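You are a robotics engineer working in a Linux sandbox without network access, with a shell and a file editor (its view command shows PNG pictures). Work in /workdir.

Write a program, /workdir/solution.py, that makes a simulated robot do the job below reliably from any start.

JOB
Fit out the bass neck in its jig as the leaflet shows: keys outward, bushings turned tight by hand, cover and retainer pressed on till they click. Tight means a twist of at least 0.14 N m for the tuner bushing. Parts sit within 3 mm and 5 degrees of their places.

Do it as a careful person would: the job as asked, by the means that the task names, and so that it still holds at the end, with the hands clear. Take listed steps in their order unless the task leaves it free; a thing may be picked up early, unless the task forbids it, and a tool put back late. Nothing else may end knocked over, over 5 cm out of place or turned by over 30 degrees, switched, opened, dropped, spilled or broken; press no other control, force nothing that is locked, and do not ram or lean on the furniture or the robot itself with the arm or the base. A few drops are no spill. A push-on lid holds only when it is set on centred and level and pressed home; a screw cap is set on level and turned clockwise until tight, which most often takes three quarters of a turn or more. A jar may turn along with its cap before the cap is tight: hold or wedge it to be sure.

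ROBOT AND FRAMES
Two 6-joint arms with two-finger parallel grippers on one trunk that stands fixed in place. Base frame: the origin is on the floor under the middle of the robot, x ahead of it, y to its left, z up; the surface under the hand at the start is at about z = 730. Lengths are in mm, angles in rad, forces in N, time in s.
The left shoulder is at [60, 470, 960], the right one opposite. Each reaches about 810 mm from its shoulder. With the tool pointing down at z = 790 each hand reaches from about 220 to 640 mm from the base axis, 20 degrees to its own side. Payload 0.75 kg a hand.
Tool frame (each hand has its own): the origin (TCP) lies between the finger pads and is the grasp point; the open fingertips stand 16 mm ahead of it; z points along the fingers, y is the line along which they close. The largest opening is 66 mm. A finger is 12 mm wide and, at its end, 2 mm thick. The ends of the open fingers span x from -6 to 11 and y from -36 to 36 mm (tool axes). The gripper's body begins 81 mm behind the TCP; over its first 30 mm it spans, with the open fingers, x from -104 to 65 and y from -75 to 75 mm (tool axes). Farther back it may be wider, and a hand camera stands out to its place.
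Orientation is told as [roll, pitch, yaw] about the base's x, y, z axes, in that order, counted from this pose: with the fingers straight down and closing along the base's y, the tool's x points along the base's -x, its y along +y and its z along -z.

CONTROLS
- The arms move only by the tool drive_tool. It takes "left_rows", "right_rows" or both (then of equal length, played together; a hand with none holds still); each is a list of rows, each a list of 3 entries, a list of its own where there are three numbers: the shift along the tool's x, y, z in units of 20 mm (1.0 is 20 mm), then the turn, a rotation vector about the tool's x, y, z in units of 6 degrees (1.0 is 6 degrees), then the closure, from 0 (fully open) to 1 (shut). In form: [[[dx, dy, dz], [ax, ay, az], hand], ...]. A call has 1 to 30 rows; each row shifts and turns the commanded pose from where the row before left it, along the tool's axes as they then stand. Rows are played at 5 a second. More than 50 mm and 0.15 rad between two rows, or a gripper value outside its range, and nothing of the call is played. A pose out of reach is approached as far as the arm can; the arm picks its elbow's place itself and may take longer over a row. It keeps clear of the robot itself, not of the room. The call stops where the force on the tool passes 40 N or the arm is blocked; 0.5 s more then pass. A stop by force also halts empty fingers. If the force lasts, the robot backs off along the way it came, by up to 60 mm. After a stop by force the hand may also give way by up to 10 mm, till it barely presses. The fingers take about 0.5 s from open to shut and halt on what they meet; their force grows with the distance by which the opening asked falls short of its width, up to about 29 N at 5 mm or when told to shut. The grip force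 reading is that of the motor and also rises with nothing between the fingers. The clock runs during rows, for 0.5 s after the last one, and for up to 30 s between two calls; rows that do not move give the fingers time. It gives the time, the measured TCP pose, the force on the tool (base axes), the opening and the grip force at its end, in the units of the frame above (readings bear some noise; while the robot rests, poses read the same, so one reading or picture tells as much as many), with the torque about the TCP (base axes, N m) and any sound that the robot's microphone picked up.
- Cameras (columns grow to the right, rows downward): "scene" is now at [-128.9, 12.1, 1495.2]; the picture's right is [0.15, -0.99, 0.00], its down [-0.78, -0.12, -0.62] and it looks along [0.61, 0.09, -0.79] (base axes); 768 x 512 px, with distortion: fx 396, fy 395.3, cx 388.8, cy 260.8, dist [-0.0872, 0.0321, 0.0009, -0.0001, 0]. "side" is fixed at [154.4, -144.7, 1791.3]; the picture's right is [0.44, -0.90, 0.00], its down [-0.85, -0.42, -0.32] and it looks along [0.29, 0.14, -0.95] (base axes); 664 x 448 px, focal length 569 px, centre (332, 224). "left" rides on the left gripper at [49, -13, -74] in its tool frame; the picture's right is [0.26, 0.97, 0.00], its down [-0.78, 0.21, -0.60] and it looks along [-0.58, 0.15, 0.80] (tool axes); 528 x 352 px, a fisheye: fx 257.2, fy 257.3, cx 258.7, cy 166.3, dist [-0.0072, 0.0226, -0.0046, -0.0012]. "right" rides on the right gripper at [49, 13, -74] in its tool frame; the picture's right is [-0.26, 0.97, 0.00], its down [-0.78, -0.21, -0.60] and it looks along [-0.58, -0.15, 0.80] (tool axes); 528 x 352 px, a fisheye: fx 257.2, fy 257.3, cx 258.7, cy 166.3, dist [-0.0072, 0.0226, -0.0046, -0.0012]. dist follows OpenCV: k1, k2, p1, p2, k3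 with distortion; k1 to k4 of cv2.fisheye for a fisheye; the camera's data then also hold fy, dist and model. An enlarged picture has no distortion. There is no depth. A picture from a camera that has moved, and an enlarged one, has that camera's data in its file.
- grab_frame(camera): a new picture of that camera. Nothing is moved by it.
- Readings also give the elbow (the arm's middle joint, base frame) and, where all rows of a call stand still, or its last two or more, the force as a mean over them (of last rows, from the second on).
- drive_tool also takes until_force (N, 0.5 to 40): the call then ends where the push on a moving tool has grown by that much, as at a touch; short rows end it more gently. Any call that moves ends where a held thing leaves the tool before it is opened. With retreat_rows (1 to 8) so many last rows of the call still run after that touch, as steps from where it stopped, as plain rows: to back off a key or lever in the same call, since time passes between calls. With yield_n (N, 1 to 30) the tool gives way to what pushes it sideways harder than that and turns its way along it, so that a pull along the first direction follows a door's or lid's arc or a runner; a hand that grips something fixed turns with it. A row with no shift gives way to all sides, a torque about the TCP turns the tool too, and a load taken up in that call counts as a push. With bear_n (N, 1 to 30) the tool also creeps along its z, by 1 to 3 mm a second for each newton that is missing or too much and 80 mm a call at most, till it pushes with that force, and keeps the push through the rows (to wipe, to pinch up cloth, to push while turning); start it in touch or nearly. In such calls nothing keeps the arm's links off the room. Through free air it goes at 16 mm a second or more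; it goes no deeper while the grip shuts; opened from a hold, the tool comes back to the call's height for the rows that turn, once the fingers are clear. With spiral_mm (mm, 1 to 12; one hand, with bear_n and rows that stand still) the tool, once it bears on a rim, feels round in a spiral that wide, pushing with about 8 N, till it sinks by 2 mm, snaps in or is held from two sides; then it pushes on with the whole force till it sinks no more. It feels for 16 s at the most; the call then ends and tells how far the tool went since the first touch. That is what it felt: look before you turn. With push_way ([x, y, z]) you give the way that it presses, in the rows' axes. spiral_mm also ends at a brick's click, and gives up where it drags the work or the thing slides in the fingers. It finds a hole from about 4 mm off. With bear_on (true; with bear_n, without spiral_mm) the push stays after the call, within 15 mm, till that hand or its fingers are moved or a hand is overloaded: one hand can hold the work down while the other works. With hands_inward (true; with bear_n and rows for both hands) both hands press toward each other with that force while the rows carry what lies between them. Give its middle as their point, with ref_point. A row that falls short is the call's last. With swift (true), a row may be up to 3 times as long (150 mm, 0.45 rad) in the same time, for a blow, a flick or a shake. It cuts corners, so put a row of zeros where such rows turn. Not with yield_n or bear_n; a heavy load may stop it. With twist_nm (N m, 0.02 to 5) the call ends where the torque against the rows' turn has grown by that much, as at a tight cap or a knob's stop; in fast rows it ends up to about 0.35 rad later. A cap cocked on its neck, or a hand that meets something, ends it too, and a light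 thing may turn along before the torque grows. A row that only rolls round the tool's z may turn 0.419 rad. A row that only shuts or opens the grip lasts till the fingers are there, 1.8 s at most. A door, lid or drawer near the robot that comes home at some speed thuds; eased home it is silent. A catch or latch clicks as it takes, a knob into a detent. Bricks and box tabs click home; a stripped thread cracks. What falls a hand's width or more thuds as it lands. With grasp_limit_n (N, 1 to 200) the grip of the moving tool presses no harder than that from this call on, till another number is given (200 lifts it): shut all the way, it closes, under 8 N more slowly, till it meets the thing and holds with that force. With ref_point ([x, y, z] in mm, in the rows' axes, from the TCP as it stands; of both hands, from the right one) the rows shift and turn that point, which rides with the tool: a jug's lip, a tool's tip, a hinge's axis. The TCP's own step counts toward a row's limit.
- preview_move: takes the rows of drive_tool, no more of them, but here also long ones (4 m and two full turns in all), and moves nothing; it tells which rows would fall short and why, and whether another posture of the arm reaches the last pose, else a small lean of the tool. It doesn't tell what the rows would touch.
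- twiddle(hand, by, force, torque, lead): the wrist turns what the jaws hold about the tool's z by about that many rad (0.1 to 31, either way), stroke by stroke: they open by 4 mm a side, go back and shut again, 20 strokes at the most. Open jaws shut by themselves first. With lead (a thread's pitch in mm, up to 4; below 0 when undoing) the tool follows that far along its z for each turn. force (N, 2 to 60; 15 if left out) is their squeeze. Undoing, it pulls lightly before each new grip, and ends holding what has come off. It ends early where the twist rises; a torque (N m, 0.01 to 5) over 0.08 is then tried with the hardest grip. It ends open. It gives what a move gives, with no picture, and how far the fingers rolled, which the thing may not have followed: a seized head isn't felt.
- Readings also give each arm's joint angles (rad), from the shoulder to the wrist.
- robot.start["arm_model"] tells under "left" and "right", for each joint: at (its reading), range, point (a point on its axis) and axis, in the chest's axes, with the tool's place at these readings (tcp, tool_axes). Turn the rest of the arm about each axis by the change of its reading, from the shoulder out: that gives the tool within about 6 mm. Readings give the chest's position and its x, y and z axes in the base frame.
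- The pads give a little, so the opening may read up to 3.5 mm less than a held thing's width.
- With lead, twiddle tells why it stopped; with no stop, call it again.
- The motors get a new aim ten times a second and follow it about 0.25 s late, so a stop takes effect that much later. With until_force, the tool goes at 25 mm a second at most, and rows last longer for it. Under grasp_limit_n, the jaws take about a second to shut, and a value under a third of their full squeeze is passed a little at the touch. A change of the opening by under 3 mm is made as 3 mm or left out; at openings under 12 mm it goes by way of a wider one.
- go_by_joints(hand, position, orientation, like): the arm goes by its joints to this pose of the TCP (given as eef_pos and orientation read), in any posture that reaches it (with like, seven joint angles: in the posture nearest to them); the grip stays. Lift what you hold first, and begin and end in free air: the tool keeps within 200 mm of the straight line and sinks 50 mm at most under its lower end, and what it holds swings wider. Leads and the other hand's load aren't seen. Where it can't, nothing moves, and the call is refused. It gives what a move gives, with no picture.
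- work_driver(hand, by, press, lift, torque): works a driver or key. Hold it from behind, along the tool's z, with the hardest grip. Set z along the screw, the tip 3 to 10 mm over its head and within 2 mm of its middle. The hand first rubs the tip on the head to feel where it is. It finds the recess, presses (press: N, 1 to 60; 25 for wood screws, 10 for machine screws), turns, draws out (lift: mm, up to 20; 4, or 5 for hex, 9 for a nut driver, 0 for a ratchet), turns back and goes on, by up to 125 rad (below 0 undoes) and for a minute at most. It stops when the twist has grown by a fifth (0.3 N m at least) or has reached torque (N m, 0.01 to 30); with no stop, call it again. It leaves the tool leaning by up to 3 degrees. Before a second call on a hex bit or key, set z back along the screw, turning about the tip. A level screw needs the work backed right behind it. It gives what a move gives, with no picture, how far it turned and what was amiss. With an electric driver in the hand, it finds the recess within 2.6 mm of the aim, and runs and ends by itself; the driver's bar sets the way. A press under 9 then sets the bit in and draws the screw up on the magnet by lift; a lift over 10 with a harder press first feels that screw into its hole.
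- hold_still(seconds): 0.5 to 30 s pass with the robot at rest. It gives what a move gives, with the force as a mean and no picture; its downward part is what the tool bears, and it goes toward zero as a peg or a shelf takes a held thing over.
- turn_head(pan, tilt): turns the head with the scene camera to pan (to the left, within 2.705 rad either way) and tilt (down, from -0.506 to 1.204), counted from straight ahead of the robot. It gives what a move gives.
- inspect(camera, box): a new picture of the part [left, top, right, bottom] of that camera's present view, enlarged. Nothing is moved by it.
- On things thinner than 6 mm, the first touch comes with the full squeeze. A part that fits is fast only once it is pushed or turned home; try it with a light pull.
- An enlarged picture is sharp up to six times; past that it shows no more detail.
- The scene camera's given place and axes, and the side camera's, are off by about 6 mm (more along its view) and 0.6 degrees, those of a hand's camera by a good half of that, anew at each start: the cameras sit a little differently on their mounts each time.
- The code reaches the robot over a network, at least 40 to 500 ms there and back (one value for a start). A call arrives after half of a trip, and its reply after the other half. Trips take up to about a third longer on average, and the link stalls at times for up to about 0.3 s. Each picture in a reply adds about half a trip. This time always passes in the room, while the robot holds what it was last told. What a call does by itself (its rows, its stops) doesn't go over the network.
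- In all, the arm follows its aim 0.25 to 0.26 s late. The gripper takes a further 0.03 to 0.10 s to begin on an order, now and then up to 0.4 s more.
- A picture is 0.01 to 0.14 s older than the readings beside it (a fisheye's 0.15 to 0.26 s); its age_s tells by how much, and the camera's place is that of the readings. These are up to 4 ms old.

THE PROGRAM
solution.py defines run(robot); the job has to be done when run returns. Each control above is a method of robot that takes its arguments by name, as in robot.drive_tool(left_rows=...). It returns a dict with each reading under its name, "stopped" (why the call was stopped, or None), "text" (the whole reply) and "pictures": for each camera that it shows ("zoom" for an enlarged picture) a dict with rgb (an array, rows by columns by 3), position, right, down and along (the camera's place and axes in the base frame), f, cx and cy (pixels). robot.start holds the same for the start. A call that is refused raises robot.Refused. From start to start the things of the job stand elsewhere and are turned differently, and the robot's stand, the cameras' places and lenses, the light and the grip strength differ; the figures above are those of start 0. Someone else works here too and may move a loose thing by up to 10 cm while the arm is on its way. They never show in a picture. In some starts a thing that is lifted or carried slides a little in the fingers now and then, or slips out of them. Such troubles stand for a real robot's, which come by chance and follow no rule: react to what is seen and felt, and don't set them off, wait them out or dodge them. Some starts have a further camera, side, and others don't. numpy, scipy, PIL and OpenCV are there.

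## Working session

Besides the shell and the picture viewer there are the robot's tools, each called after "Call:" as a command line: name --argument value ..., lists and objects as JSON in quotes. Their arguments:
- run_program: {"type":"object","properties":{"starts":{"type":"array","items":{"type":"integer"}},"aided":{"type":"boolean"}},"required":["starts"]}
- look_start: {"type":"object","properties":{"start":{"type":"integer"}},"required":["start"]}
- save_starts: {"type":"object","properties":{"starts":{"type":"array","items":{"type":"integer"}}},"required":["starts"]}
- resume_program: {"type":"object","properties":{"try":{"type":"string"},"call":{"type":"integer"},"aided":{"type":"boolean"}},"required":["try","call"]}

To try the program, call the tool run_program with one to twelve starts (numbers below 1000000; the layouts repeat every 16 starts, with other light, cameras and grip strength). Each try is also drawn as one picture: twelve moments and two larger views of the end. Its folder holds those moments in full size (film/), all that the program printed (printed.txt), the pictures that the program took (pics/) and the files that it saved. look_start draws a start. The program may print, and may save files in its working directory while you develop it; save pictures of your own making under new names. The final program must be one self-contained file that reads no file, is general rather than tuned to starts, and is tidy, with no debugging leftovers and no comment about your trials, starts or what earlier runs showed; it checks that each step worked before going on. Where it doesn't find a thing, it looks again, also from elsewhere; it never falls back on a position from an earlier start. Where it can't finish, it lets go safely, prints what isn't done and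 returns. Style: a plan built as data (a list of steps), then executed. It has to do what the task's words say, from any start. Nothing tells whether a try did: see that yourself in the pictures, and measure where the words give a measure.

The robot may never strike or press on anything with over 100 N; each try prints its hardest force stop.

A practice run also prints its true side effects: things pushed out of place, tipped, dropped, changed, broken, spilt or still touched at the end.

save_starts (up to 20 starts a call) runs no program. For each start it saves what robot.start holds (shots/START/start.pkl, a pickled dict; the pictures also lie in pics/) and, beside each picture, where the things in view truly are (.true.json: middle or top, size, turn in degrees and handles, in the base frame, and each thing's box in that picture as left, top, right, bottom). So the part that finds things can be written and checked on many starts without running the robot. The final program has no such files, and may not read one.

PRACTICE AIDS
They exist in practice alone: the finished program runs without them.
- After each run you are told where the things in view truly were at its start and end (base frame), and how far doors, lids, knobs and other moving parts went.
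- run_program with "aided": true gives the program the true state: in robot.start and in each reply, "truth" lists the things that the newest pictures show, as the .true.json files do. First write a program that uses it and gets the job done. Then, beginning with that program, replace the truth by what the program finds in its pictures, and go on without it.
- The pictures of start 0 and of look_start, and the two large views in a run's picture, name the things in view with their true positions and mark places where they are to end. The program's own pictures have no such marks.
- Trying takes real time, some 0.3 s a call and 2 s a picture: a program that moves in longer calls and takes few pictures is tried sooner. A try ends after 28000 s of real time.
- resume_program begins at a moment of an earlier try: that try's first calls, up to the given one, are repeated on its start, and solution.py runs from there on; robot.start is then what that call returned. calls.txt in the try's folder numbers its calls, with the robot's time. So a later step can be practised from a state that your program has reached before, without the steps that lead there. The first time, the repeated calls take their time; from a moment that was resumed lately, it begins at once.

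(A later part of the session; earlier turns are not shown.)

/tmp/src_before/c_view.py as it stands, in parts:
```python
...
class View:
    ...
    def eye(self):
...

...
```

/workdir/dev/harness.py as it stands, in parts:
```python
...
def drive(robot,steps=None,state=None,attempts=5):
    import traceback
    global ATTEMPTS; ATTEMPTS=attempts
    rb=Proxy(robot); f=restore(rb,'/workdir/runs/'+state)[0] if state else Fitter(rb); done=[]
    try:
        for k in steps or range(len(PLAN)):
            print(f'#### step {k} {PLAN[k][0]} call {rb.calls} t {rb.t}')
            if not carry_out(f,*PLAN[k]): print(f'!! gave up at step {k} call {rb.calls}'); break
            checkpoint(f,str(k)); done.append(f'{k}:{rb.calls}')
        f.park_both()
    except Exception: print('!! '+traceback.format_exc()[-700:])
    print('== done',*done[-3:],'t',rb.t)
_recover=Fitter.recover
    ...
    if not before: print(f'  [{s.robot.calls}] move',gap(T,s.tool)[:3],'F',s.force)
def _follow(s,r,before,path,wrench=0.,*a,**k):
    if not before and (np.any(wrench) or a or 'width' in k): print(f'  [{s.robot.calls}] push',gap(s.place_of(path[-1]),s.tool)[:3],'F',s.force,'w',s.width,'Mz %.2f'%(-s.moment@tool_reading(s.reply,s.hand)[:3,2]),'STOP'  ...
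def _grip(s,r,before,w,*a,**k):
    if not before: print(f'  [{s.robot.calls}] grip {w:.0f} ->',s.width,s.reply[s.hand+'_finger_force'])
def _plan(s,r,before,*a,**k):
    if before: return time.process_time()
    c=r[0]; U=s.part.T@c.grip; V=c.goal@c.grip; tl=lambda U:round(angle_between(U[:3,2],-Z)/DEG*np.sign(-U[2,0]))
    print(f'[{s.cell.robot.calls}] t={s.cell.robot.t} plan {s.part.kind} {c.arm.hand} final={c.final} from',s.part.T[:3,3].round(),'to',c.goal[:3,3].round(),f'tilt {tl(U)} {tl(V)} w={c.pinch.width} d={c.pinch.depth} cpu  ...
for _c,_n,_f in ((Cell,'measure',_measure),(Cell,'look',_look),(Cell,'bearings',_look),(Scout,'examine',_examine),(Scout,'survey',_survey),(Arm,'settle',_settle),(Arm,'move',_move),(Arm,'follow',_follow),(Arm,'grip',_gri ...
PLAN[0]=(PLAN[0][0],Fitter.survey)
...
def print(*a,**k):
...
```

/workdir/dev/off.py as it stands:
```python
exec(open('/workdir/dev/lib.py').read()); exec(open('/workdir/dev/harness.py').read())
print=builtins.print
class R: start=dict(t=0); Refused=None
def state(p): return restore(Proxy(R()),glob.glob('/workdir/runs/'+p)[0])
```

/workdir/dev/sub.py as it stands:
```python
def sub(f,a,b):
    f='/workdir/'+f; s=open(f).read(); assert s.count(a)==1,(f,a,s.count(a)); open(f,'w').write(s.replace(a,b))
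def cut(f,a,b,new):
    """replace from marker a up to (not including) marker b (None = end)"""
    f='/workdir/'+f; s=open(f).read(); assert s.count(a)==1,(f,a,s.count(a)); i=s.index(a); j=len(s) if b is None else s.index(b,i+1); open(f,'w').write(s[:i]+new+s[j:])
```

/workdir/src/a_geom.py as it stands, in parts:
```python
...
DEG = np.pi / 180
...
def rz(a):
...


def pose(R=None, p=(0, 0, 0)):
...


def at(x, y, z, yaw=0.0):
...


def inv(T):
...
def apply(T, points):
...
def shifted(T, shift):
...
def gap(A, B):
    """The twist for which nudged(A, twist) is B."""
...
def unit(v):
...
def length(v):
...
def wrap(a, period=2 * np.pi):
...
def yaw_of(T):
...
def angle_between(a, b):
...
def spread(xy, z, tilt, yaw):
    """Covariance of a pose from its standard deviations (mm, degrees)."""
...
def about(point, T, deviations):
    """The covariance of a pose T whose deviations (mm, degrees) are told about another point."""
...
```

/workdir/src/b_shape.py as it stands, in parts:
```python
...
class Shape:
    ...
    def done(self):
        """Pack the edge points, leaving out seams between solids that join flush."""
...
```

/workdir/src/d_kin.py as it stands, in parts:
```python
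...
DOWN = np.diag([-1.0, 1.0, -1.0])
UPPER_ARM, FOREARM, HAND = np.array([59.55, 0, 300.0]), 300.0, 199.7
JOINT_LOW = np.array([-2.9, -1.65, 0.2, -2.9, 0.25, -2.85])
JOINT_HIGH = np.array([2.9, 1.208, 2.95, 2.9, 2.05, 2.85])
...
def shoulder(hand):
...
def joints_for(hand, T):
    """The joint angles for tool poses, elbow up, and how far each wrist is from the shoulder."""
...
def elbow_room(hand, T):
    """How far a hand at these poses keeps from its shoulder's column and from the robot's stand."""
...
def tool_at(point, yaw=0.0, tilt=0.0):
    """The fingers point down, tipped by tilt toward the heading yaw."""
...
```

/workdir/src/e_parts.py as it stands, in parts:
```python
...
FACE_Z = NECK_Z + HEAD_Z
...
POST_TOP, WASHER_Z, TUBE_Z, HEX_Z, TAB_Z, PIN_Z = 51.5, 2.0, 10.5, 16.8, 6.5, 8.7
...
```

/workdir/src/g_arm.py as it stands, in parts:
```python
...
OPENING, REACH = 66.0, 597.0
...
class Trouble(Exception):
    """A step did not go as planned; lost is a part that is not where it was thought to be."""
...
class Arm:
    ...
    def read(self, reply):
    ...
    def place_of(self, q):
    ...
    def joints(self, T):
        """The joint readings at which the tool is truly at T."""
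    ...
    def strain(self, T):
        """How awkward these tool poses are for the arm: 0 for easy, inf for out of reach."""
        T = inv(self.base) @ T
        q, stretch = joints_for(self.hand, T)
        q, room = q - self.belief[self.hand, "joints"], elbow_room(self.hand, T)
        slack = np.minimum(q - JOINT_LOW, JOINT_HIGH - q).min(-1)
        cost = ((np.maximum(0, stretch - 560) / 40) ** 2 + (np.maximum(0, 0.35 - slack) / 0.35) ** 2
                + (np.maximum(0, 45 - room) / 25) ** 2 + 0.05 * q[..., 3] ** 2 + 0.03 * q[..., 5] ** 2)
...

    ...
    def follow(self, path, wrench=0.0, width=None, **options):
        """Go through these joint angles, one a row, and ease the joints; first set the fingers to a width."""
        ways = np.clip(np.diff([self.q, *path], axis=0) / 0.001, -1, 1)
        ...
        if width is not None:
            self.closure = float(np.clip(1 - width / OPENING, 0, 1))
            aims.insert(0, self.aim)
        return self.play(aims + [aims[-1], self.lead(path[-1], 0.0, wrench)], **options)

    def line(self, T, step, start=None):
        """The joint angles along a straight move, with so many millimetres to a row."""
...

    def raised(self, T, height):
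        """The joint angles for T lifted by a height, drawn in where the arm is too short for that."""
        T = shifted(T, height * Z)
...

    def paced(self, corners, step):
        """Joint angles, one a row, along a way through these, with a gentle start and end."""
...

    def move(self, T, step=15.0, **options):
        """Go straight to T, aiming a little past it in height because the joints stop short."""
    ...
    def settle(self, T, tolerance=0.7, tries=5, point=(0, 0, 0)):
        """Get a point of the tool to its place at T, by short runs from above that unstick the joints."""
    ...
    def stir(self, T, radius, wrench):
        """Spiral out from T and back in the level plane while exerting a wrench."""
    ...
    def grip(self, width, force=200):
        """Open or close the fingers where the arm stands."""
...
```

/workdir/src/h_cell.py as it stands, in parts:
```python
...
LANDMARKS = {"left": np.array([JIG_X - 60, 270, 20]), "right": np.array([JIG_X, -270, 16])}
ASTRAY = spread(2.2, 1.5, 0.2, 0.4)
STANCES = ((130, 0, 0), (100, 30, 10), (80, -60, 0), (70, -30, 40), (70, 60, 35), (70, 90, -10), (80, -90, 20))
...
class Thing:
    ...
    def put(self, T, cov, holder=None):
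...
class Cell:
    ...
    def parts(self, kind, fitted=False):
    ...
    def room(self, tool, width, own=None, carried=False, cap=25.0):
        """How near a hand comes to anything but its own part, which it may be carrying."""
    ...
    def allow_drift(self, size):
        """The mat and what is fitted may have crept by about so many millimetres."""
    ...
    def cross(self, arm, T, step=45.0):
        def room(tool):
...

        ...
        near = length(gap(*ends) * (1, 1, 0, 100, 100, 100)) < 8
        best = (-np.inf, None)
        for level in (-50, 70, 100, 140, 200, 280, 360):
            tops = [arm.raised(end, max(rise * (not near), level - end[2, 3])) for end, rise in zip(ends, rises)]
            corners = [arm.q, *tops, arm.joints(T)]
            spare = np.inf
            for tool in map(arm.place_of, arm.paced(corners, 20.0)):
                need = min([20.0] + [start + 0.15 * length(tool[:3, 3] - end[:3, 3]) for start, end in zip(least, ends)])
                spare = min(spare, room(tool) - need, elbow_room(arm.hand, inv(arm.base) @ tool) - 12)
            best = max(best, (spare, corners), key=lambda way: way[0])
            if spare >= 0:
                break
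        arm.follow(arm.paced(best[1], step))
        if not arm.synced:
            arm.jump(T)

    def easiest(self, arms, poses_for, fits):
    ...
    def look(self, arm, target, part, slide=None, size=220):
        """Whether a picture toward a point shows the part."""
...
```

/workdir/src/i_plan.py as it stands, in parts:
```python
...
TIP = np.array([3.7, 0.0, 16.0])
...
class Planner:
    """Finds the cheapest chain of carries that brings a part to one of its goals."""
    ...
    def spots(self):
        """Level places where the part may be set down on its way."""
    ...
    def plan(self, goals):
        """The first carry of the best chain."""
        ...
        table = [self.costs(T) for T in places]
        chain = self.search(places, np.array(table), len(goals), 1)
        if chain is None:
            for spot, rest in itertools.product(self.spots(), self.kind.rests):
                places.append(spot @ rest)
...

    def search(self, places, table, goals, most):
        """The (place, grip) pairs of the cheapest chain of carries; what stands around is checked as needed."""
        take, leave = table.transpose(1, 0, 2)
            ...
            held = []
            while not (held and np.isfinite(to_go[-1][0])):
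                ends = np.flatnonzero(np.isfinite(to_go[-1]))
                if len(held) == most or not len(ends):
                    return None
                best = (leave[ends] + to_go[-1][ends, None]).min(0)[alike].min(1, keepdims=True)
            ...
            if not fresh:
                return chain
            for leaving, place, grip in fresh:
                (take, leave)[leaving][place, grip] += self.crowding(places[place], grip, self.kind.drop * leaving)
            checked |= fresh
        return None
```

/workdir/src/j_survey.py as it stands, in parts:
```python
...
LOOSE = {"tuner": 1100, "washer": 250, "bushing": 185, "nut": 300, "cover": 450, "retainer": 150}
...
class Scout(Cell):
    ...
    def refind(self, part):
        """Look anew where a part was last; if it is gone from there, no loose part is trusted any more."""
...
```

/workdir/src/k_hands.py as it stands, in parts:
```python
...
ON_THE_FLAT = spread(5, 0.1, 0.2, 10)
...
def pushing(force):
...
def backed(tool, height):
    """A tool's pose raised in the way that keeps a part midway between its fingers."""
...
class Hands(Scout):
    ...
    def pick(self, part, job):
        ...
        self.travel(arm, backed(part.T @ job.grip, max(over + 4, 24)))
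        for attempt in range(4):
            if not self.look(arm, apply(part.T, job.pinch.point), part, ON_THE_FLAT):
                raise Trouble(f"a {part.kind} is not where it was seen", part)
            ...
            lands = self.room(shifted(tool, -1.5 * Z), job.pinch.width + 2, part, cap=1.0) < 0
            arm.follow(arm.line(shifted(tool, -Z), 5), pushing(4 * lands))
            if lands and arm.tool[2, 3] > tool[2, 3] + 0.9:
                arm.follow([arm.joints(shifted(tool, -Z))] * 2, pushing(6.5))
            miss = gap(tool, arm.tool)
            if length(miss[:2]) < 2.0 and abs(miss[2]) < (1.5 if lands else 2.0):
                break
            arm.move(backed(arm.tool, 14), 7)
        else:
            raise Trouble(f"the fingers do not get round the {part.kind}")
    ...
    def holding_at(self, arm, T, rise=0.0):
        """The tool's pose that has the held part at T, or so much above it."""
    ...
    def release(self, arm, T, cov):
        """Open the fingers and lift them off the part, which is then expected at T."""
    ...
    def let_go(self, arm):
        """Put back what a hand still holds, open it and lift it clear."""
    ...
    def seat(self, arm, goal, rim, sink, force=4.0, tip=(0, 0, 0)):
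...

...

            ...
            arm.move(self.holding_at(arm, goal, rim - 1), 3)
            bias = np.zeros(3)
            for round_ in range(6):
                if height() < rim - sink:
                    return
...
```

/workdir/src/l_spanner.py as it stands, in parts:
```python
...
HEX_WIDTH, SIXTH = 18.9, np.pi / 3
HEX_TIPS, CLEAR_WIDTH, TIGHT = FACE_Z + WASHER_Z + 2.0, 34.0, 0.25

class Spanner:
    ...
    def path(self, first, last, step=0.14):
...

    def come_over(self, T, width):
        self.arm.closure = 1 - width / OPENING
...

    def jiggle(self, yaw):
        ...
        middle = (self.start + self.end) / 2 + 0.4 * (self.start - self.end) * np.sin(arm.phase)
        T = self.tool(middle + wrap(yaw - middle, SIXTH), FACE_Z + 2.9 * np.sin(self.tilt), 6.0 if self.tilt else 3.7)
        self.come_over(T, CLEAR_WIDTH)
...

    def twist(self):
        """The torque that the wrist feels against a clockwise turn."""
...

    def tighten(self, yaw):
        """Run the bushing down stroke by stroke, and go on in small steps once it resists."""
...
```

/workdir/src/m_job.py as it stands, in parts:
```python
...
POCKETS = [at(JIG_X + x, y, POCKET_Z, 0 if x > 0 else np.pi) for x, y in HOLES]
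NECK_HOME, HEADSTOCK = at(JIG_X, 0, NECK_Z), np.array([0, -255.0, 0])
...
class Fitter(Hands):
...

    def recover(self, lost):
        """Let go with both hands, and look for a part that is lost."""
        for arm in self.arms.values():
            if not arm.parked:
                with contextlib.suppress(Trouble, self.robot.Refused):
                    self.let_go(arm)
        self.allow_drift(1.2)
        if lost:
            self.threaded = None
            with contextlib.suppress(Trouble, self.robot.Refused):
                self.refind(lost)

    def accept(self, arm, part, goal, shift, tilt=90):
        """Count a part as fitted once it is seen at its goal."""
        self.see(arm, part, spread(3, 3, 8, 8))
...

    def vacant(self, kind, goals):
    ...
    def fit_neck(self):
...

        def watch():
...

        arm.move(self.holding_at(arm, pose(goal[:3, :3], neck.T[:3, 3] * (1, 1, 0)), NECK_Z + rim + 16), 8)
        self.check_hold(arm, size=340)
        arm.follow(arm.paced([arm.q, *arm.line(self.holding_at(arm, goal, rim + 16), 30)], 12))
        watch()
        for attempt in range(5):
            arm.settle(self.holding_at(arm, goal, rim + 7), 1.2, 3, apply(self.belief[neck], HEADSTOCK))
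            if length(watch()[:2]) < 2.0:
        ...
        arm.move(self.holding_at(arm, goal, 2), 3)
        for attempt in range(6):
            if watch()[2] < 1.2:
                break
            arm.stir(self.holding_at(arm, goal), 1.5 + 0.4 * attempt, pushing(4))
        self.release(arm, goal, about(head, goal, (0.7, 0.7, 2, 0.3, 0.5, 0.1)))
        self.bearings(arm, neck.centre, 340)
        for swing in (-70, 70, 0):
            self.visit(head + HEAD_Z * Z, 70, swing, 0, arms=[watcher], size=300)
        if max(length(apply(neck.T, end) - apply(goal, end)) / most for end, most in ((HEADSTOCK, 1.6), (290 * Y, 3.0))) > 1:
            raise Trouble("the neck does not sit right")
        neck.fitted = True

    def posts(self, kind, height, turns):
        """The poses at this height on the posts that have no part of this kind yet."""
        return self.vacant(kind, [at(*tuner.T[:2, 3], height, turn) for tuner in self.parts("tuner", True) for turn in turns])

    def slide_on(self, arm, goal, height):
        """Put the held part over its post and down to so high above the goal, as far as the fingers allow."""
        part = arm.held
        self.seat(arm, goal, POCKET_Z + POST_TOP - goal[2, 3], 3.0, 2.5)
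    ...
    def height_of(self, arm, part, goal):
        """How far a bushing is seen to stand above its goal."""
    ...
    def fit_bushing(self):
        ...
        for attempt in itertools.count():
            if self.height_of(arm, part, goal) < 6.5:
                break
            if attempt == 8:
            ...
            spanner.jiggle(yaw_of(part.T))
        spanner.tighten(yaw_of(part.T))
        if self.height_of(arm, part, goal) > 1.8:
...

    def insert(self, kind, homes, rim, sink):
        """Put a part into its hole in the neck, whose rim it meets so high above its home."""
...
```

```bash
cd /workdir; df -h . | tail -1; dev/lg 047_start11 194 215 | cut -c1-150 | head -30; dev/lg 047_start3 361 400 | cut -c1-130 | head -40
```

```text
/dev/vda        252G   13G   69G  16% /
[194] look r kit:0.97/939 tuner:0.73/803 d[-0.68 -0.06 0.57 | 0.0 0.1 0.0]
#### step 6 set tuner 5 in its pocket, key outward call 194 t 445.0
[198] look l kit:0.83/439
[200] look l kit:0.94/121
[200] examine tuner [262. 324. 1.] -> [('tuner', ([254.3, 303.3, 0.5]), 'up', ([-0.01, 0. , 1.]), 87)] ['tuner:0.62/724'] calls 6 cpu 27.1
[200] t=462.6 plan tuner left final=True from [254. 303. 0.] to [123. -290. 12.] tilt -35 -35 w=9.2 d=8 cpu 0.0
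[202] look l kit:0.73/886 tuner:0.78/952 d[0.10 0.98 -0.99 | 0.3 -0.2 -0.1]
[204] settle 2x [0.25 -0.12 0.4]
[205] look l kit:0.74/274 tuner:0.79/1039
[207] grip 0 -> 8.2 33.1
[208] move [-0.69 -0.15 -1.34] F [-0.3 -0.2 -1.8]
[209] look l kit:0.72/680 tuner:0.77/458
Could not set tuner 5 in its pocket, key outward: left hand out of reach, approached as far as the arm can.
!! at call 210
[213] move [-1.17 -0.08 -0.37] F [-0.8 0.1 -1.5]
[214] grip 20 -> 20.2 0.1
[215] t=524.9 plan tuner left final=True from [253. 304. -1.] to [123. -290. 12.] tilt -35 -35 w=9.2 d=8 cpu 0.0
[361] look l kit:0.92/372 neck:0.84/751 tuner:0.61/281 washer:0.70/480
#### step 12 put washer 5 on its post call 361 t 904.6
[363] look l kit:0.90/701 neck:0.93/600
[363] examine washer [72. 230. 8.] -> [('washer', ([72.1, 230.3, 8.2]), 'up', ([0.01, -0. , 1.]), 0)] ['washer:0.81/421'] calls 2 
[363] t=911.7 plan washer left final=True from [72. 230. 8.] to [169. -305. 42.] tilt 50 50 w=21.5 d=0.8 cpu 0.3
[365] look l kit:0.75/389 neck:0.42/803! washer:0.84/502
[366] settle 1x [-0.75 0.13 0.54]
[367] look l kit:0.73/510 washer:0.76/440
[368] push [-2.31 0.56 -1.28] F [-1.3 0.6 -0.9] w 41.8 Mz 0.01
[369] move [3.13 1.17 1.26] F [4.1 0.1 -2.1]
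[370] look l kit:0.74/463 washer:0.79/445
[371] settle 1x [-0.21 0.93 0.08]
[372] push [-1.53 0.34 -1.75] F [-0.5 -0.5 0.1] w 41.8 Mz -0.05
[373] move [1.28 0.49 1.64] F [2.2 -0.7 -2.4]
[374] look l kit:0.76/504 washer:0.79/448
[375] settle 1x [-0.4 0.65 -0.19]
[376] push [-3.58 0.6 -1.21] F [-2.6 -1.7 1.3] w 41.8 Mz 0.02
[377] move [2.38 0.75 1.25] F [3.3 1.3 -2.6]
[378] look l kit:0.73/524 washer:0.79/442
[379] settle 1x [0.03 0.18 -0.29]
[380] push [-3.15 -0.28 -1.71] F [-2. -0.2 0.4] w 41.8 Mz -0.04
[381] move [1.98 0.26 0.55] F [3.6 1. -3.]
Could not put washer 5 on its post: the fingers do not get round the washer.
!! at call 381
[382] grip 42 -> 41.8 0.0
[383] t=951.0 plan washer left final=True from [72. 230. 8.] to [169. -305. 42.] tilt 50 50 w=21.5 d=0.8 cpu 0.3
[385] look l kit:0.77/410 neck:0.47/780! washer:0.83/486
[387] settle 2x [-0.27 0.39 0.11]
[388] look l kit:0.74/500 washer:0.76/439
[389] push [-2. 0.09 -1.55] F [-1.7 -1.5 0.9] w 41.8 Mz 0.04
[390] move [2.96 0.69 1.97] F [2. 0.2 -0.8]
[391] look l kit:0.75/459 washer:0.78/456
[394] settle 3x [0.04 0.07 0.]
[395] push [-1.2 -0.03 -1.92] F [-1.3 -1.1 0.] w 41.8 Mz -0.01
[396] move [3.66 0.91 0.24] F [2.5 0.7 -2.5]
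[397] look l kit:0.75/480 washer:0.78/448
[399] settle 2x [-0.65 0.08 0.05]
[400] push [-1.24 0.47 -1.36] F [-0.5 0. -1.3] w 41.8 Mz -0.02
```

```bash
cd /workdir; cat > /tmp/ed.py <<'EOF'
exec(open('/workdir/dev/sub.py').read())
sub('src/g_arm.py','''        cost = ((np.maximum(0, stretch - 560) / 40) ** 2 + (np.maximum(0, 0.35 - slack) / 0.35) ** 2''',
'''        cost = (np.maximum(0, 0.25 / (1 - (stretch / 606) ** 2) - 0.55) + (np.maximum(0, 0.35 - slack) / 0.35) ** 2''')
sub('src/g_arm.py','''        """Go through these joint angles, one a row, and ease the joints; first set the fingers to a width."""''',
'''        """Go through these joint angles, one a row, and ease the joints.
        With a width, the fingers are set to it first, and the wrench ends with the path."""''')
sub('src/g_arm.py','''            self.closure = float(np.clip(1 - width / OPENING, 0, 1))
            aims.insert(0, self.aim)
''','''            self.closure, wrench = float(np.clip(1 - width / OPENING, 0, 1)), 0.0
            aims.insert(0, self.aim)
''')
cut('src/g_arm.py','    def raised(self, T, height):','    def paced(','''    def raised(self, T, height, pull=0.0):
        """The joint angles for T lifted by a height and drawn in by a pull, or more where the arm is too short."""
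        T = shifted(T, height * Z)
        out = apply(T, -HAND * Z) - apply(self.base, shoulder(self.hand))
        pull = max(pull, (length(out) - REACH + 10) * (height > 0))
        q = self.joints(shifted(T, -unit(out) * pull))
        return np.clip(q, JOINT_LOW, JOINT_HIGH) if height > 0 or pull else q

''')
cut('src/h_cell.py','''        best = (-np.inf, None)
''','''        arm.follow(arm.paced(best[1], step))''','''        best = (-np.inf, None)
        for level, pull in DETOURS:
            first, last = [arm.raised(end, max(rise * (not near), level - end[2, 3])) for end, rise in zip(ends, rises)]
            inner = [arm.raised(arm.place_of(first + share * (last - first)), 0.0, pull) for share in (0.25, 0.75) if pull]
            corners, spare = [arm.q, first, *inner, last, arm.joints(T)], np.inf
            for tool in map(arm.place_of, arm.paced(corners, 20.0)):
                need = min([20.0] + [start + 0.15 * length(tool[:3, 3] - end[:3, 3]) for start, end in zip(least, ends)])
                spare = min(spare, room(tool) - need, elbow_room(arm.hand, inv(arm.base) @ tool) - 12)
                if spare < best[0] + 0.5:
                    break
            else:
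                best = (spare, corners)
            if spare >= 0:
                break
''')
sub('src/h_cell.py','''ASTRAY = ''','''# Ways to cross the table: at least so high, and drawn in so far toward the shoulder.
DETOURS = ((-50, 0), (70, 0), (100, 0), (100, 70), (140, 0), (140, 70), (140, 140), (200, 0), (200, 70), (200, 140), (280, 0), (280, 100))
ASTRAY = ''')
sub('src/k_hands.py','''        for attempt in range(4):
            if not self.look(arm, apply(part.T, job.pinch.point), part, ON_THE_FLAT):''','''        bias = np.zeros(3)
        for attempt in range(5):
            if not self.look(arm, apply(part.T, job.pinch.point), part, ON_THE_FLAT):''')
sub('src/k_hands.py','''            arm.follow(arm.line(shifted(tool, -Z), 5), pushing(4 * lands))
            if lands and arm.tool[2, 3] > tool[2, 3] + 0.9:
                arm.follow([arm.joints(shifted(tool, -Z))] * 2, pushing(6.5))
''','''            arm.follow(arm.line(shifted(tool, -Z - bias), 5), pushing(4 * lands))
            if lands and arm.tool[2, 3] > tool[2, 3] + 0.9:
                arm.follow([arm.joints(shifted(tool, -Z - bias))] * 2, pushing(6.5))
''')
sub('src/k_hands.py','''            arm.move(backed(arm.tool, 14), 7)
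''','''            bias = np.clip(bias + 0.7 * miss[:3], -3, 3)
            arm.move(backed(arm.tool, 14), 7)
''')
cut('src/m_job.py','    def recover(self, lost):','    def accept(','''    def recover(self, lost):
        """Let go with both hands, and look anew for a part that is lost or was held."""
        for arm in self.arms.values():
            lost = arm.held or lost
            if not arm.parked:
                with contextlib.suppress(Trouble, self.robot.Refused):
                    self.let_go(arm)
        self.allow_drift(1.2)
        if lost:
            self.threaded = None
            with contextlib.suppress(Trouble, self.robot.Refused):
                self.refind(lost)

''')
cut('src/m_job.py','''        for attempt in range(5):
            arm.settle(self.holding_at(arm, goal, rim + 7)''','''        self.release(arm, goal, about(head''','''        for attempt in range(6):
            arm.settle(self.holding_at(arm, goal, rim + 11), 1.2, 3, apply(self.belief[neck], HEADSTOCK))
            if length(watch()[:2]) < 2.0:
                arm.move(self.holding_at(arm, goal, rim - 12), 5)
                height = watch()[2]
                if height < rim - 2.5:
                    break
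                arm.move(shifted(arm.tool, 22 * Z), 6)
        else:
            raise Trouble("the neck does not go over the posts")
        for attempt in range(8):
            if height > 5 and attempt < 3:
                arm.follow(arm.line(self.holding_at(arm, goal, 1), 4), pushing(2 * attempt))
            else:
                arm.stir(self.holding_at(arm, goal), 1.2 + 0.3 * attempt, pushing(4))
            height = watch()[2]
            if height < 1.2:
                break
''')
sub('src/m_job.py','''rim + 16), 8)''','''rim + 19), 8)''')
sub('src/m_job.py','''goal, rim + 16), 30)''','''goal, rim + 19), 30)''')
sub('src/m_job.py','''            if self.height_of(arm, part, goal) < 6.5:
                break''','''            height = self.height_of(arm, part, goal)
            if height < 6.5:
                break''')
sub('src/m_job.py','spanner.tighten(yaw_of(part.T))','spanner.tighten(yaw_of(part.T), height)')
cut('src/l_spanner.py','HEX_TIPS, CLEAR_WIDTH','    def come_over(','''HEX_TIPS, CLEAR_WIDTH, TIGHT = FACE_Z + WASHER_Z + 1.9, 34.0, 0.25


class Spanner:
    """A hand that works on the bushing on one post, swinging about the post's axis between two headings."""

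    def __init__(self, cell, arm, goal):
        self.cell, self.arm, self.post = cell, arm, goal[:2, 3]
        yaws, options = np.arange(-180, 360, 10) * DEG, []
        for self.tilt in np.array([0, *range(10, 46, 5)]) * DEG:
            tools = np.array([self.tool(yaw) for yaw in yaws])
            costs = arm.strain(tools) + (self.tilt / (40 * DEG)) ** 2
            for k in np.flatnonzero(np.isfinite(costs[:36])):
                if cell.room(shifted(tools[k], 25 * Z), CLEAR_WIDTH, cap=4.0) < 3:
                    costs[k::36] = np.inf
            for steps, extra in ((18, 0), (12, 0.15), (6, 0.7)) if self.tilt == 0 else ((12, 0.45), (6, 0.7)):
                means = np.lib.stride_tricks.sliding_window_view(costs, steps + 1).mean(1)
                options.append((means.min() + extra, self.tilt, *yaws[means.argmin() + np.array([0, steps])]))
        cost, self.tilt, self.end, self.start = min(options)
        if cost == np.inf:
            raise Trouble("a post is out of reach")

    def tool(self, yaw, height=HEX_TIPS, behind=None):
        """The fingers' lowest corners are at this height, and so far behind the post.
        Upright, the hand turns by its wrist alone."""
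        if behind is None:
            behind = 5.2 * (1 - (self.tilt / (42 * DEG)) ** 2) if self.tilt else 8.9
        return tool_at(np.r_[self.post, height] - behind * rz(yaw) @ X, yaw, self.tilt) @ at(-8.9, 0, -TIP[2])

''')
sub('src/l_spanner.py','FACE_Z + 2.9 * np.sin(self.tilt), 6.0 if self.tilt else 3.7)','FACE_Z, 2.7 if self.tilt else 5.2)')
cut('src/l_spanner.py','    def tighten(self, yaw):',None,'''    def get_round(self, T, slack):
        """See to it that the open fingers stand at T beside the bushing, at most so much lower."""
        for _ in range(5):
            miss = gap(T, self.arm.tool)
            if length(miss[:2]) < 2.5 and -slack < miss[2] < 1.8:
                return
            self.arm.settle(T, 1.2, 3)
        raise Trouble("the fingers do not get round a bushing")

    def heading(self):
        """Where the hand is in its swing."""
        return self.end + wrap(yaw_of(self.arm.tool @ pose(DOWN)) - self.end + 1) - 1

    def swing(self, yaw, **options):
        """Grip the bushing where the hand stands and turn it to a heading, bearing down to keep the tuner in its pocket."""
        arm, T, angle = self.arm, self.arm.tool, yaw - self.heading()
        T = at(*-self.post, 0) @ shifted(T, T[:3, 1] * (T[:2, 1] @ (self.post - T[:2, 3])))
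        turns = np.linspace(0, angle, int(abs(angle) / 0.14) + 2)[1:]
        return arm.follow([arm.joints(at(*self.post, 0, turn) @ T) for turn in turns], pushing(3.5), 0, **options)

    def tighten(self, yaw, height):
        """Run the bushing down from this height stroke by stroke, and go on in small steps once it resists."""
        arm, turns, snug = self.arm, 0.0, False
        yaw = self.start - (self.start - yaw) % SIXTH
        self.come_over(self.tool(yaw), CLEAR_WIDTH)
        trim = arm.trim
        for stroke in range(60):
            rise, twists = 0.6 * np.clip(height - turns - 1.3, 0, 3), []
            if stroke:
                back = [arm.joints(self.tool(yaw, HEX_TIPS + rise))
                        for yaw in np.linspace(self.end, self.start, int((self.start - self.end) / 0.14) + 2)[1:]]
                arm.follow(back, width=CLEAR_WIDTH)
                arm.trim, yaw = trim + 0.4 * np.clip(back[-1] - arm.q, -0.008, 0.008), self.start
            self.get_round(self.tool(yaw, HEX_TIPS + rise), 1.2 + rise)
            first, trim = yaw, arm.trim.copy()
            if not snug:
                snug = self.swing(self.end, twist_nm=0.13)
                yaw = self.heading() if snug else self.end
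            while snug and yaw > self.end + DEG:
                arm.trim, yaw = trim.copy(), max(yaw - 4 * DEG, self.end)
                self.swing(yaw)
                twists.append(self.twist())
                if len(twists) > 1 and min(twists[-2:]) > TIGHT + 0.1 * np.sin(self.tilt) and self.on_flats():
                    arm.grip(CLEAR_WIDTH)
                    return arm.move(shifted(arm.tool, 30 * Z), 9)
            snug = snug and (len(twists) < 8 or max(twists[-4:]) > 0.13)
            arm.trim, turns = trim.copy(), turns + (first - yaw) / (2 * np.pi) * self.on_flats()
            if turns > 7:
                break
        raise Trouble("a bushing does not get tight")

    def on_flats(self):
        return abs(self.arm.width + 1 - HEX_WIDTH) < 1.2
''')
sub('dev/harness.py','''def _follow(s,r,before,path,wrench=0.,*a,**k):
''','''_jl=[]
def _follow(s,r,before,path,wrench=0.,*a,**k):
    if before: return s.q.copy(),s.trim.copy()
    if not _jl: _jl.append(open('joints.pkl','wb'))
    pickle.dump(dict(call=s.robot.calls,t=s.robot.t,hand=s.hand,q0=r[1][0],trim=r[1][1],path=np.array(path),wrench=wrench,load=s.load.copy(),q=s.q.copy(),aim=joints_for(s.hand,s.aim)[0],F=s.force,M=s.moment,w=s.width,held=s.held and s.held.kind,by=sys._getframe(2).f_code.co_name,stop=r[0]),_jl[0]); _jl[0].flush()
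''')
sub('dev/harness.py','''for _c,_n,_f in (''','''def _span(s,r,before,*a):
    if not before: s.cell._spanner=s; print(f'  spanner {s.arm.hand} tilt {s.tilt/DEG:.0f} from {s.start/DEG:.0f} to {s.end/DEG:.0f} stretch',[round(float(joints_for(s.arm.hand,inv(s.arm.base)@s.tool(y))[1])) for y in (s.start,(s.start+s.end)/2,s.end)])
for _c,_n,_f in ((Spanner,'__init__',_span),''')
sub('dev/harness.py','''tilt {tl(U)} {tl(V)} w=''','''tilt {tl(U)} {tl(V)} st {[round(float(joints_for(c.arm.hand,inv(c.arm.base)@W)[1])) for W in (U,V)]} w=''')
sub('dev/harness.py',"""print('== done',*done[-3:],'t',rb.t)""","""print('== done',*done[-3:],'t',rb.t,'cpu %.0f'%time.process_time()); return f""")
EOF
python /tmp/ed.py; cat dev/lib.py | head -12; cat dev/p16.py; cat dev/e19.py
```

```text
import glob, pickle, json, time, os, sys
for _f in sorted(glob.glob('/workdir/src/[a-z]_*.py')): exec(compile(open(_f).read(),_f,'exec'))
exec(open('/workdir/dev/plot.py').read())
np.set_printoptions(precision=2,suppress=True,linewidth=200)
def loadpic(f):
    p=json.load(open(f[:-4]+'.json')); p['rgb']=cv2.imread(f)[...,::-1].copy(); return p
def overlay(view,items,others=(),k=1,box=None,txt=None,gamma=1,col=None):
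    im=view.rgb[...,::-1].copy()
    if gamma!=1: im=(255*(im/255)**gamma).astype(np.uint8)
    x0=y0=0
    if box is not None:
        x0,y0,x1,y1=[int(b) for b in box]; x0=max(x0,0);y0=max(y0,0); im=im[y0:y1,x0:x1]
# offline planning of all parts from the surveyed layouts
exec(open('/workdir/dev/off.py').read())
print_=print; print=lambda *a,**k: None if str(a[0]).startswith('[') else print_(*a,**k)
for L in map(int,sys.argv[1:]):
    f,_=restore(Proxy(R()),f'/workdir/dev/state_L{L}.pkl'); out=[]; t0=time.time()
    def go(kind,goals,part=None):
        parts=f.parts(kind)
        if not parts: out.append('MISSING'+kind); return
        part=part or parts[0]; s=kind[0]
        for _ in range(6):
            try: j=Planner(f,part).plan(goals)
            except Trouble: s+=f'!FAIL{part.T[:3,3].round()}{part.T[2,2]:.1f}'; break
            s+=j.arm.hand[0].upper()+str(round(max(angle_between((T@j.grip)[:3,2],-Z) for T in (part.T,j.goal))/DEG)); part.put(j.goal,np.eye(6)*.01)
            if j.final: break
        else: s+='!LOOP'
        if '!' in s: part.put(goals[0],np.eye(6)*.01)
        part.fitted=True; out.append(s); return j if '!' not in s else None
    for part in [t for t in f.things if t.kind in LOOSE[1:] and covered(apply(t.T,t.shape.corners))]:
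        spots=[T for T in f.roomy(SIDINGS,part) if not covered(ring(circle(30,*T[:2,3]),0))]; out.append(f'CLEAR{part.T[:2,3].round()}{len(spots)}')
        go(part.kind,[T@r for T in spots[:4] for r in KINDS[part.kind].rests[:12]],part); part.fitted=False; out.append(f'{part.T[:2,3].round()}')
    if os.environ.get('C'): print(L,*out); continue
    for k in range(5): go('tuner',f.vacant('tuner',POCKETS))
    for g in f.vacant('tuner',POCKETS): t=Thing('tuner',f.belief,g,np.eye(6)); t.fitted=True; f.things.append(t)
    go('neck',[NECK_HOME])
    for k in range(5): go('washer',f.posts('washer',FACE_Z,[0]))
    for k in range(5):
        j=go('bushing',f.posts('bushing',FACE_Z+WASHER_Z-TUBE_Z,TURNS[:4]))
        if j:
            try: sp=Spanner(f,j.arm,j.goal); out[-1]+=f'/{sp.tilt/DEG:.0f}'
            except Trouble: out[-1]+='/FAIL'
    go('nut',[f.neck.T@at(0,NUT_Y,SLOT_Z,a) for a in (0,np.pi)]); go('cover',[f.neck.T@at(0,COVER_Y,HEAD_Z-TAB_Z)]); go('retainer',[f.neck.T@at(*RETAINER_XY,HEAD_Z-PIN_Z)])
    print(L,*out,f'{time.time()-t0:.0f}s',flush=True)
def run(robot): drive(robot,attempts=3)
```

```bash
cd /workdir; python - <<'EOF'
exec(open('/workdir/dev/sub.py').read())
sub('src/l_spanner.py','self.end + 1) - 1','self.end - 1.5) + 1.5')
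sub('dev/p16.py',"str(round(max(angle_between((T@j.grip)[:3,2],-Z) for T in (part.T,j.goal))/DEG));","str(round(max(angle_between((T@j.grip)[:3,2],-Z) for T in (part.T,j.goal))/DEG))+':%d'%(max(joints_for(j.arm.hand,inv(j.arm.base)@T@j.grip)[1] for T in (part.T,j.goal))/10);")
sub('dev/p16.py',"f'/{sp.tilt/DEG:.0f}'","f'/{sp.tilt/DEG:.0f}x{(sp.start-sp.end)/DEG:.0f}:%d'%(joints_for(j.arm.hand,inv(j.arm.base)@sp.tool(sp.end))[1]/10)")
sub('dev/p16.py',"if str(a[0]).startswith('[')","if str(a[0]).startswith(('[',' '))")
sub('dev/p16.py',"LOOSE[1:]","list(LOOSE)[1:]")
EOF
(python dev/p16.py 0 1 3 4 5 6 > /tmp/p1.txt 2>&1 &  python dev/p16.py 7 8 10 12 15 > /tmp/p2.txt 2>&1; wait); cat /tmp/p1.txt /tmp/p2.txt
```

```text
0 tL25:53R25:51 tL55:57R25:51 tL25:53R25:53 tL30:53R20:53 tL35:55R25:52 nL25:55 wR40:56 wL11:52R25:52 wL16:50R25:52 wL11:52R25:52 wL10:52R25:53 bR10:50/0x180:53 bR20:50/20x120:53 bR15:52/20x120:52 bR26:53/25x120:55 bR20:55/30x60:52 nR35:56 cR35:53 rR20:52 16s
1 tL30:55R5:47 tL20:52R10:47 tL40:55R10:46 tL20:52R10:49 tL20:52R5:49 nL20:54 wR15:51 wR25:53 wR35:54 wR45:57 wL6:49R10:51 bR0:44/0x180:44 bR0:40/0x180:40 bR1:43/0x180:43 bR0:46/0x180:46 bR15:45/0x180:49 nR10:49 cR10:51 rR5:46 17s
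3 CLEAR[ 241. -319.]9 bR16:52 [ 208. -405.] tL35:54 tL40:56 tL30:56 tL40:59 tL10:50R15:50 nL5:47 wL31:55 wL35:54 wL40:56 wL40:57 wL50:58 bR5:48/0x180:49 bR5:50/0x180:51 bR10:50/0x180:52 bR10:52/0x180:55 bR15:53/25x120:54 nR35:56 cR20:54 rR15:51 11s
4 tL30:53R30:54 tL55:57R40:55 tL45:58R35:54 tL30:54R30:54 tL30:53R35:55 nL40:57 wL26:52R25:52 wL26:52R25:52 wL21:54R25:53 wL16:53R30:54 wL16:53R35:55 bR20:52/25x120:54 bR25:53/25x60:54 bR20:55/30x60:52 bR31:54/35x60:54 bR36:55/40x60:56 nR45:58 cR40:57 rR30:54 10s
5 tL30:53R15:48 tL20:51R15:52 tL20:51R20:50 tL25:52R10:52 tL25:52R15:51 nL20:54 wR25:54 wR35:56 wL15:51R10:50 wL10:50R15:52 wR45:58 bR5:45/0x180:46 bR6:48/0x180:49 bR5:49/0x180:50 bR10:50/0x180:52 bR16:51/15x120:53 nR15:54 cR5:55 rR5:51 14s
6 CLEAR[ 237. -288.]10 nR25:53 [ 120. -365.] tL30:55R25:52 tL40:57 tL20:52R20:51 tL50:58 tL20:52R20:51 nL10:52 wL41:57 wL45:56 wL50:58 wL50:58 wL5:50R20:52 bR10:49/0x180:52 bR10:52/15x120:53 bR10:53/15x120:53 bR16:54/20x120:54 bR25:53/25x60:54 nR35:56 cR30:55 rR20:52 11s
7 tL45:58R15:50 tL25:53R20:53 tL35:55R25:51 tL25:52R25:54 tL25:54R25:54 nL30:56 wR35:54 wL16:50R20:53 wR45:56 wL10:52R25:51 wL15:50R25:51 bR5:49/0x180:51 bR15:49/0x180:53 bR10:51/0x180:54 bR25:50/20x120:53 bR20:54/25x120:56 nR30:54 cR10:57 rR15:51 17s
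8 tL30:54 tL30:54 tL40:55 tL35:57 tL15:50R25:53 nL5:48 wL30:54 wL30:54 wL40:55 wL40:55 wL45:58 bR10:52/0x180:54 bR21:52/20x120:54 bR20:51/25x120:54 bR21:54/25x60:53 bR30:54/35x60:54 nR45:57 cR40:57 rR25:53 9s
10 CLEAR[  72. -259.]12 nR1:42 [  98. -365.] tL45:57 tL40:58 tL15:50R10:51 tL20:50R15:48 tL15:51R15:52 nL5:51 wR31:54 wR41:56 wL46:57 wL10:50R10:48 wL10:50R10:48 bR0:45/0x180:45 bR5:47/0x180:48 bR5:50/0x180:48 bR5:50/0x180:51 bR5:53/0x180:54 nR15:54 cR2:55 rR5:50 14s
12 CLEAR[ 233. -342.]9 bR25:55 [  98. -365.] tL35:55R25:54 tL45:56R25:53 tL50:57R30:54 tL35:54R30:55 tL40:55R30:54 nL40:58 wR50:57 wR40:55 wL16:53R25:53 wL21:51R25:53 wL15:53R30:52 bR10:52/0x180:54 bR15:53/20x120:53 bR15:54/25x120:54 bR20:54/25x60:52 bR25:54/30x60:54 nR35:56 cR30:57 rR20:53 12s
15 tL25:53 tL25:53 tL35:54 tL35:54 tL40:56 nL0:45 wL25:53 wL26:53 wL30:55 wL35:54 wL40:56 bR5:50/0x180:51 bR10:51/0x180:54 bR15:52/15x120:53 bR15:52/20x120:54 bR25:53/25x60:54 nR35:56 cR40:55 rR20:52 9s
```

```bash
cd /workdir; python - <<'EOF'
exec(open('/workdir/dev/sub.py').read())
cut('src/i_plan.py','''        chain = self.search(places, np.array(table), len(goals), 1)''','''        if chain is None:
            raise''','''        cost, chain = self.search(places, np.array(table), len(goals), 1, 1)
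        if cost > 7:
            for spot, rest in itertools.product(self.spots(), self.kind.rests):
                places.append(spot @ rest)
                table.append(self.costs(places[-1], spot[2, 3]))
            longer = self.search(places, np.array(table), len(goals), 2, 5)
            chain = longer[1] if longer[0] + 1 < cost else chain
''')
sub('src/i_plan.py','''    def search(self, places, table, goals, most):
        """The (place, grip) pairs of the cheapest chain of carries; what stands around is checked as needed."""''',
'''    def search(self, places, table, goals, fewest, most):
        """The cost and the (place, grip) pairs of the cheapest of the shortest chains of carries.
        What stands around is checked as needed."""''')
sub('src/i_plan.py','''            while not (held and np.isfinite(to_go[-1][0])):''','''            while len(held) < fewest or to_go[-1][0] == np.inf:''')
sub('src/i_plan.py','''                if len(held) == most or not len(ends):
                    return None''','''                if len(held) == most or not len(ends):
                    return np.inf, None''')
sub('src/i_plan.py','''                return chain
''','''                return to_go[-1][0], chain
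''')
sub('src/i_plan.py','''            checked |= fresh
        return None''','''            checked |= fresh
        return np.inf, None''')
EOF
(python dev/p16.py 3 4 6 > /tmp/p1.txt 2>&1 &  python dev/p16.py 8 12 14 > /tmp/p2.txt 2>&1; wait); cat /tmp/p1.txt /tmp/p2.txt
cat > /tmp/t.py <<'EOF'
exec(open('/workdir/dev/off.py').read())
f,_=state('047_start11/state_r21*.pkl'); a=f.arms['left']
part=[t for t in f.parts('tuner') if t.sure][-1]
j=Planner(f,part).plan(f.vacant('tuner',POCKETS)); print(j.arm.hand,j.final)
a=j.arm; a.q=a.joints(shifted(part.T@j.grip,22*Z)); a.width=8; a.held=part; part.put(inv(j.grip),np.eye(6),a); a.synced=True
def fol(path,*k,**kk):
    P=np.array([a.place_of(q)[:3,3] for q in path]); print(P[::2].round().tolist(), (np.minimum(path-JOINT_LOW,JOINT_HIGH-path)).min(0).round(2), min(f.room(a.place_of(q),8,part,True) for q in path[2:-2]))
a.follow=fol
t=time.time(); f.cross(a,f.holding_at(a,j.goal,16)); print(time.time()-t)
EOF
python /tmp/t.py
```

```text
3 CLEAR[ 241. -319.]9 bR16:52 [ 208. -405.] tL35:54 tL40:56 tL30:56 tL15:51R15:50 tL10:50R20:52 nL5:47 wL31:55 wL35:54 wL40:56 wL40:57 wL0:51R10:50 bR5:48/0x180:49 bR5:50/0x180:51 bR10:50/0x180:52 bR10:52/0x180:55 bR15:53/25x120:54 nR35:56 cR20:54 rR15:51 15s
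4 tL30:53R30:54 tL55:57R40:55 tL45:58R35:54 tL30:54R30:54 tL30:53R35:55 nL40:57 wL26:52R25:52 wL26:52R25:52 wL21:54R25:53 wL16:53R30:54 wL16:53R35:55 bR20:52/25x120:54 bR25:53/25x60:54 bR20:55/30x60:52 bR31:54/35x60:54 bR36:55/40x60:56 nR45:58 cR40:57 rR30:54 10s
6 CLEAR[ 237. -288.]10 nR25:53 [ 120. -365.] tL30:55R25:52 tL40:57 tL20:52R20:51 tL15:52R20:51 tL20:52R25:53 nL10:52 wL41:57 wL45:56 wL10:52R15:50 wL6:50R20:52 wL5:50R20:52 bR10:49/0x180:52 bR10:52/15x120:53 bR10:53/15x120:53 bR16:54/20x120:54 bR25:53/25x60:54 nR35:56 cR30:55 rR20:52 14s
8 tL30:54 tL30:54 tL40:55 tL10:49R25:53 tL45:57 nL5:48 wL30:54 wL30:54 wL40:55 wL40:55 wL10:49R20:50 bR10:52/0x180:54 bR21:52/20x120:54 bR20:51/25x120:54 bR21:54/25x60:53 bR30:54/35x60:54 nR14:49L20:53 cR40:57 rR25:53 15s
12 CLEAR[ 233. -342.]9 bR25:55 [  98. -365.] tL35:55R25:54 tL45:56R25:53 tL50:57R30:54 tL35:54R30:55 tL40:55R30:54 nL40:58 wR50:57 wR40:55 wL16:53R25:53 wL21:51R25:53 wL15:53R30:52 bR10:52/0x180:54 bR15:53/20x120:53 bR15:54/25x120:54 bR20:54/25x60:52 bR25:54/30x60:54 nR35:56 cR0:43R30:54 rR20:53 12s
14 tL40:55 tL40:57 tL15:51R25:53 tL30:56 tL25:54R25:54 nL5:50 wL35:54 wL35:54 wL40:57 wL40:57 wL0:51R25:51 bR10:54/20x120:53 bR25:52/25x120:54 bR20:53/25x60:52 bR25:53/30x60:53 bR35:53/35x60:55 nR2:50L25:53 cR0:50L30:55 rR25:54 10s
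[215] t=0 plan tuner left final=False from [253. 304.  -1.] to [  54. -159.    0.] tilt 15 15 st [446, 512] w=9.2 d=8 cpu 0.6
left False
[[255.0, 303.0, 79.0], [258.0, 250.0, 100.0], [251.0, 165.0, 99.0], [230.0, 83.0, 99.0], [196.0, 6.0, 99.0], [149.0, -65.0, 99.0], [92.0, -128.0, 100.0], [55.0, -160.0, 74.0]] [1.86 0.45 1.1  2.62 0.48 2.14] 25.0
0.8491392135620117
```

```bash
cd /workdir; cat > dev/e21.py <<'EOF'
def run(robot):
    f=drive(robot,attempts=3)
    try:
        sp=f._spanner; arm=sp.arm
        part=[p for p in f.parts('bushing',True) if length(p.T[:2,3]-sp.post)<5][0]
        print('#### overtorque')
        yaw=sp.start-(sp.start-yaw_of(part.T))%SIXTH
        sp.come_over(sp.tool(yaw),CLEAR_WIDTH); f.look(arm,part.centre,part); sp.get_round(sp.tool(yaw),1.2)
        for k in range(14):
            yaw-=4*DEG; sp.swing(yaw); print('   heading %.1f of %.1f'%(sp.heading()/DEG,yaw/DEG))
        arm.grip(CLEAR_WIDTH); arm.move(shifted(arm.tool,30*Z),9); f.look(arm,part.centre,part,spread(1,1,1,20))
    except Exception as e: print('!! over',repr(e))
EOF
dev/mk dev/e21.py
```

```text
(no output)
```

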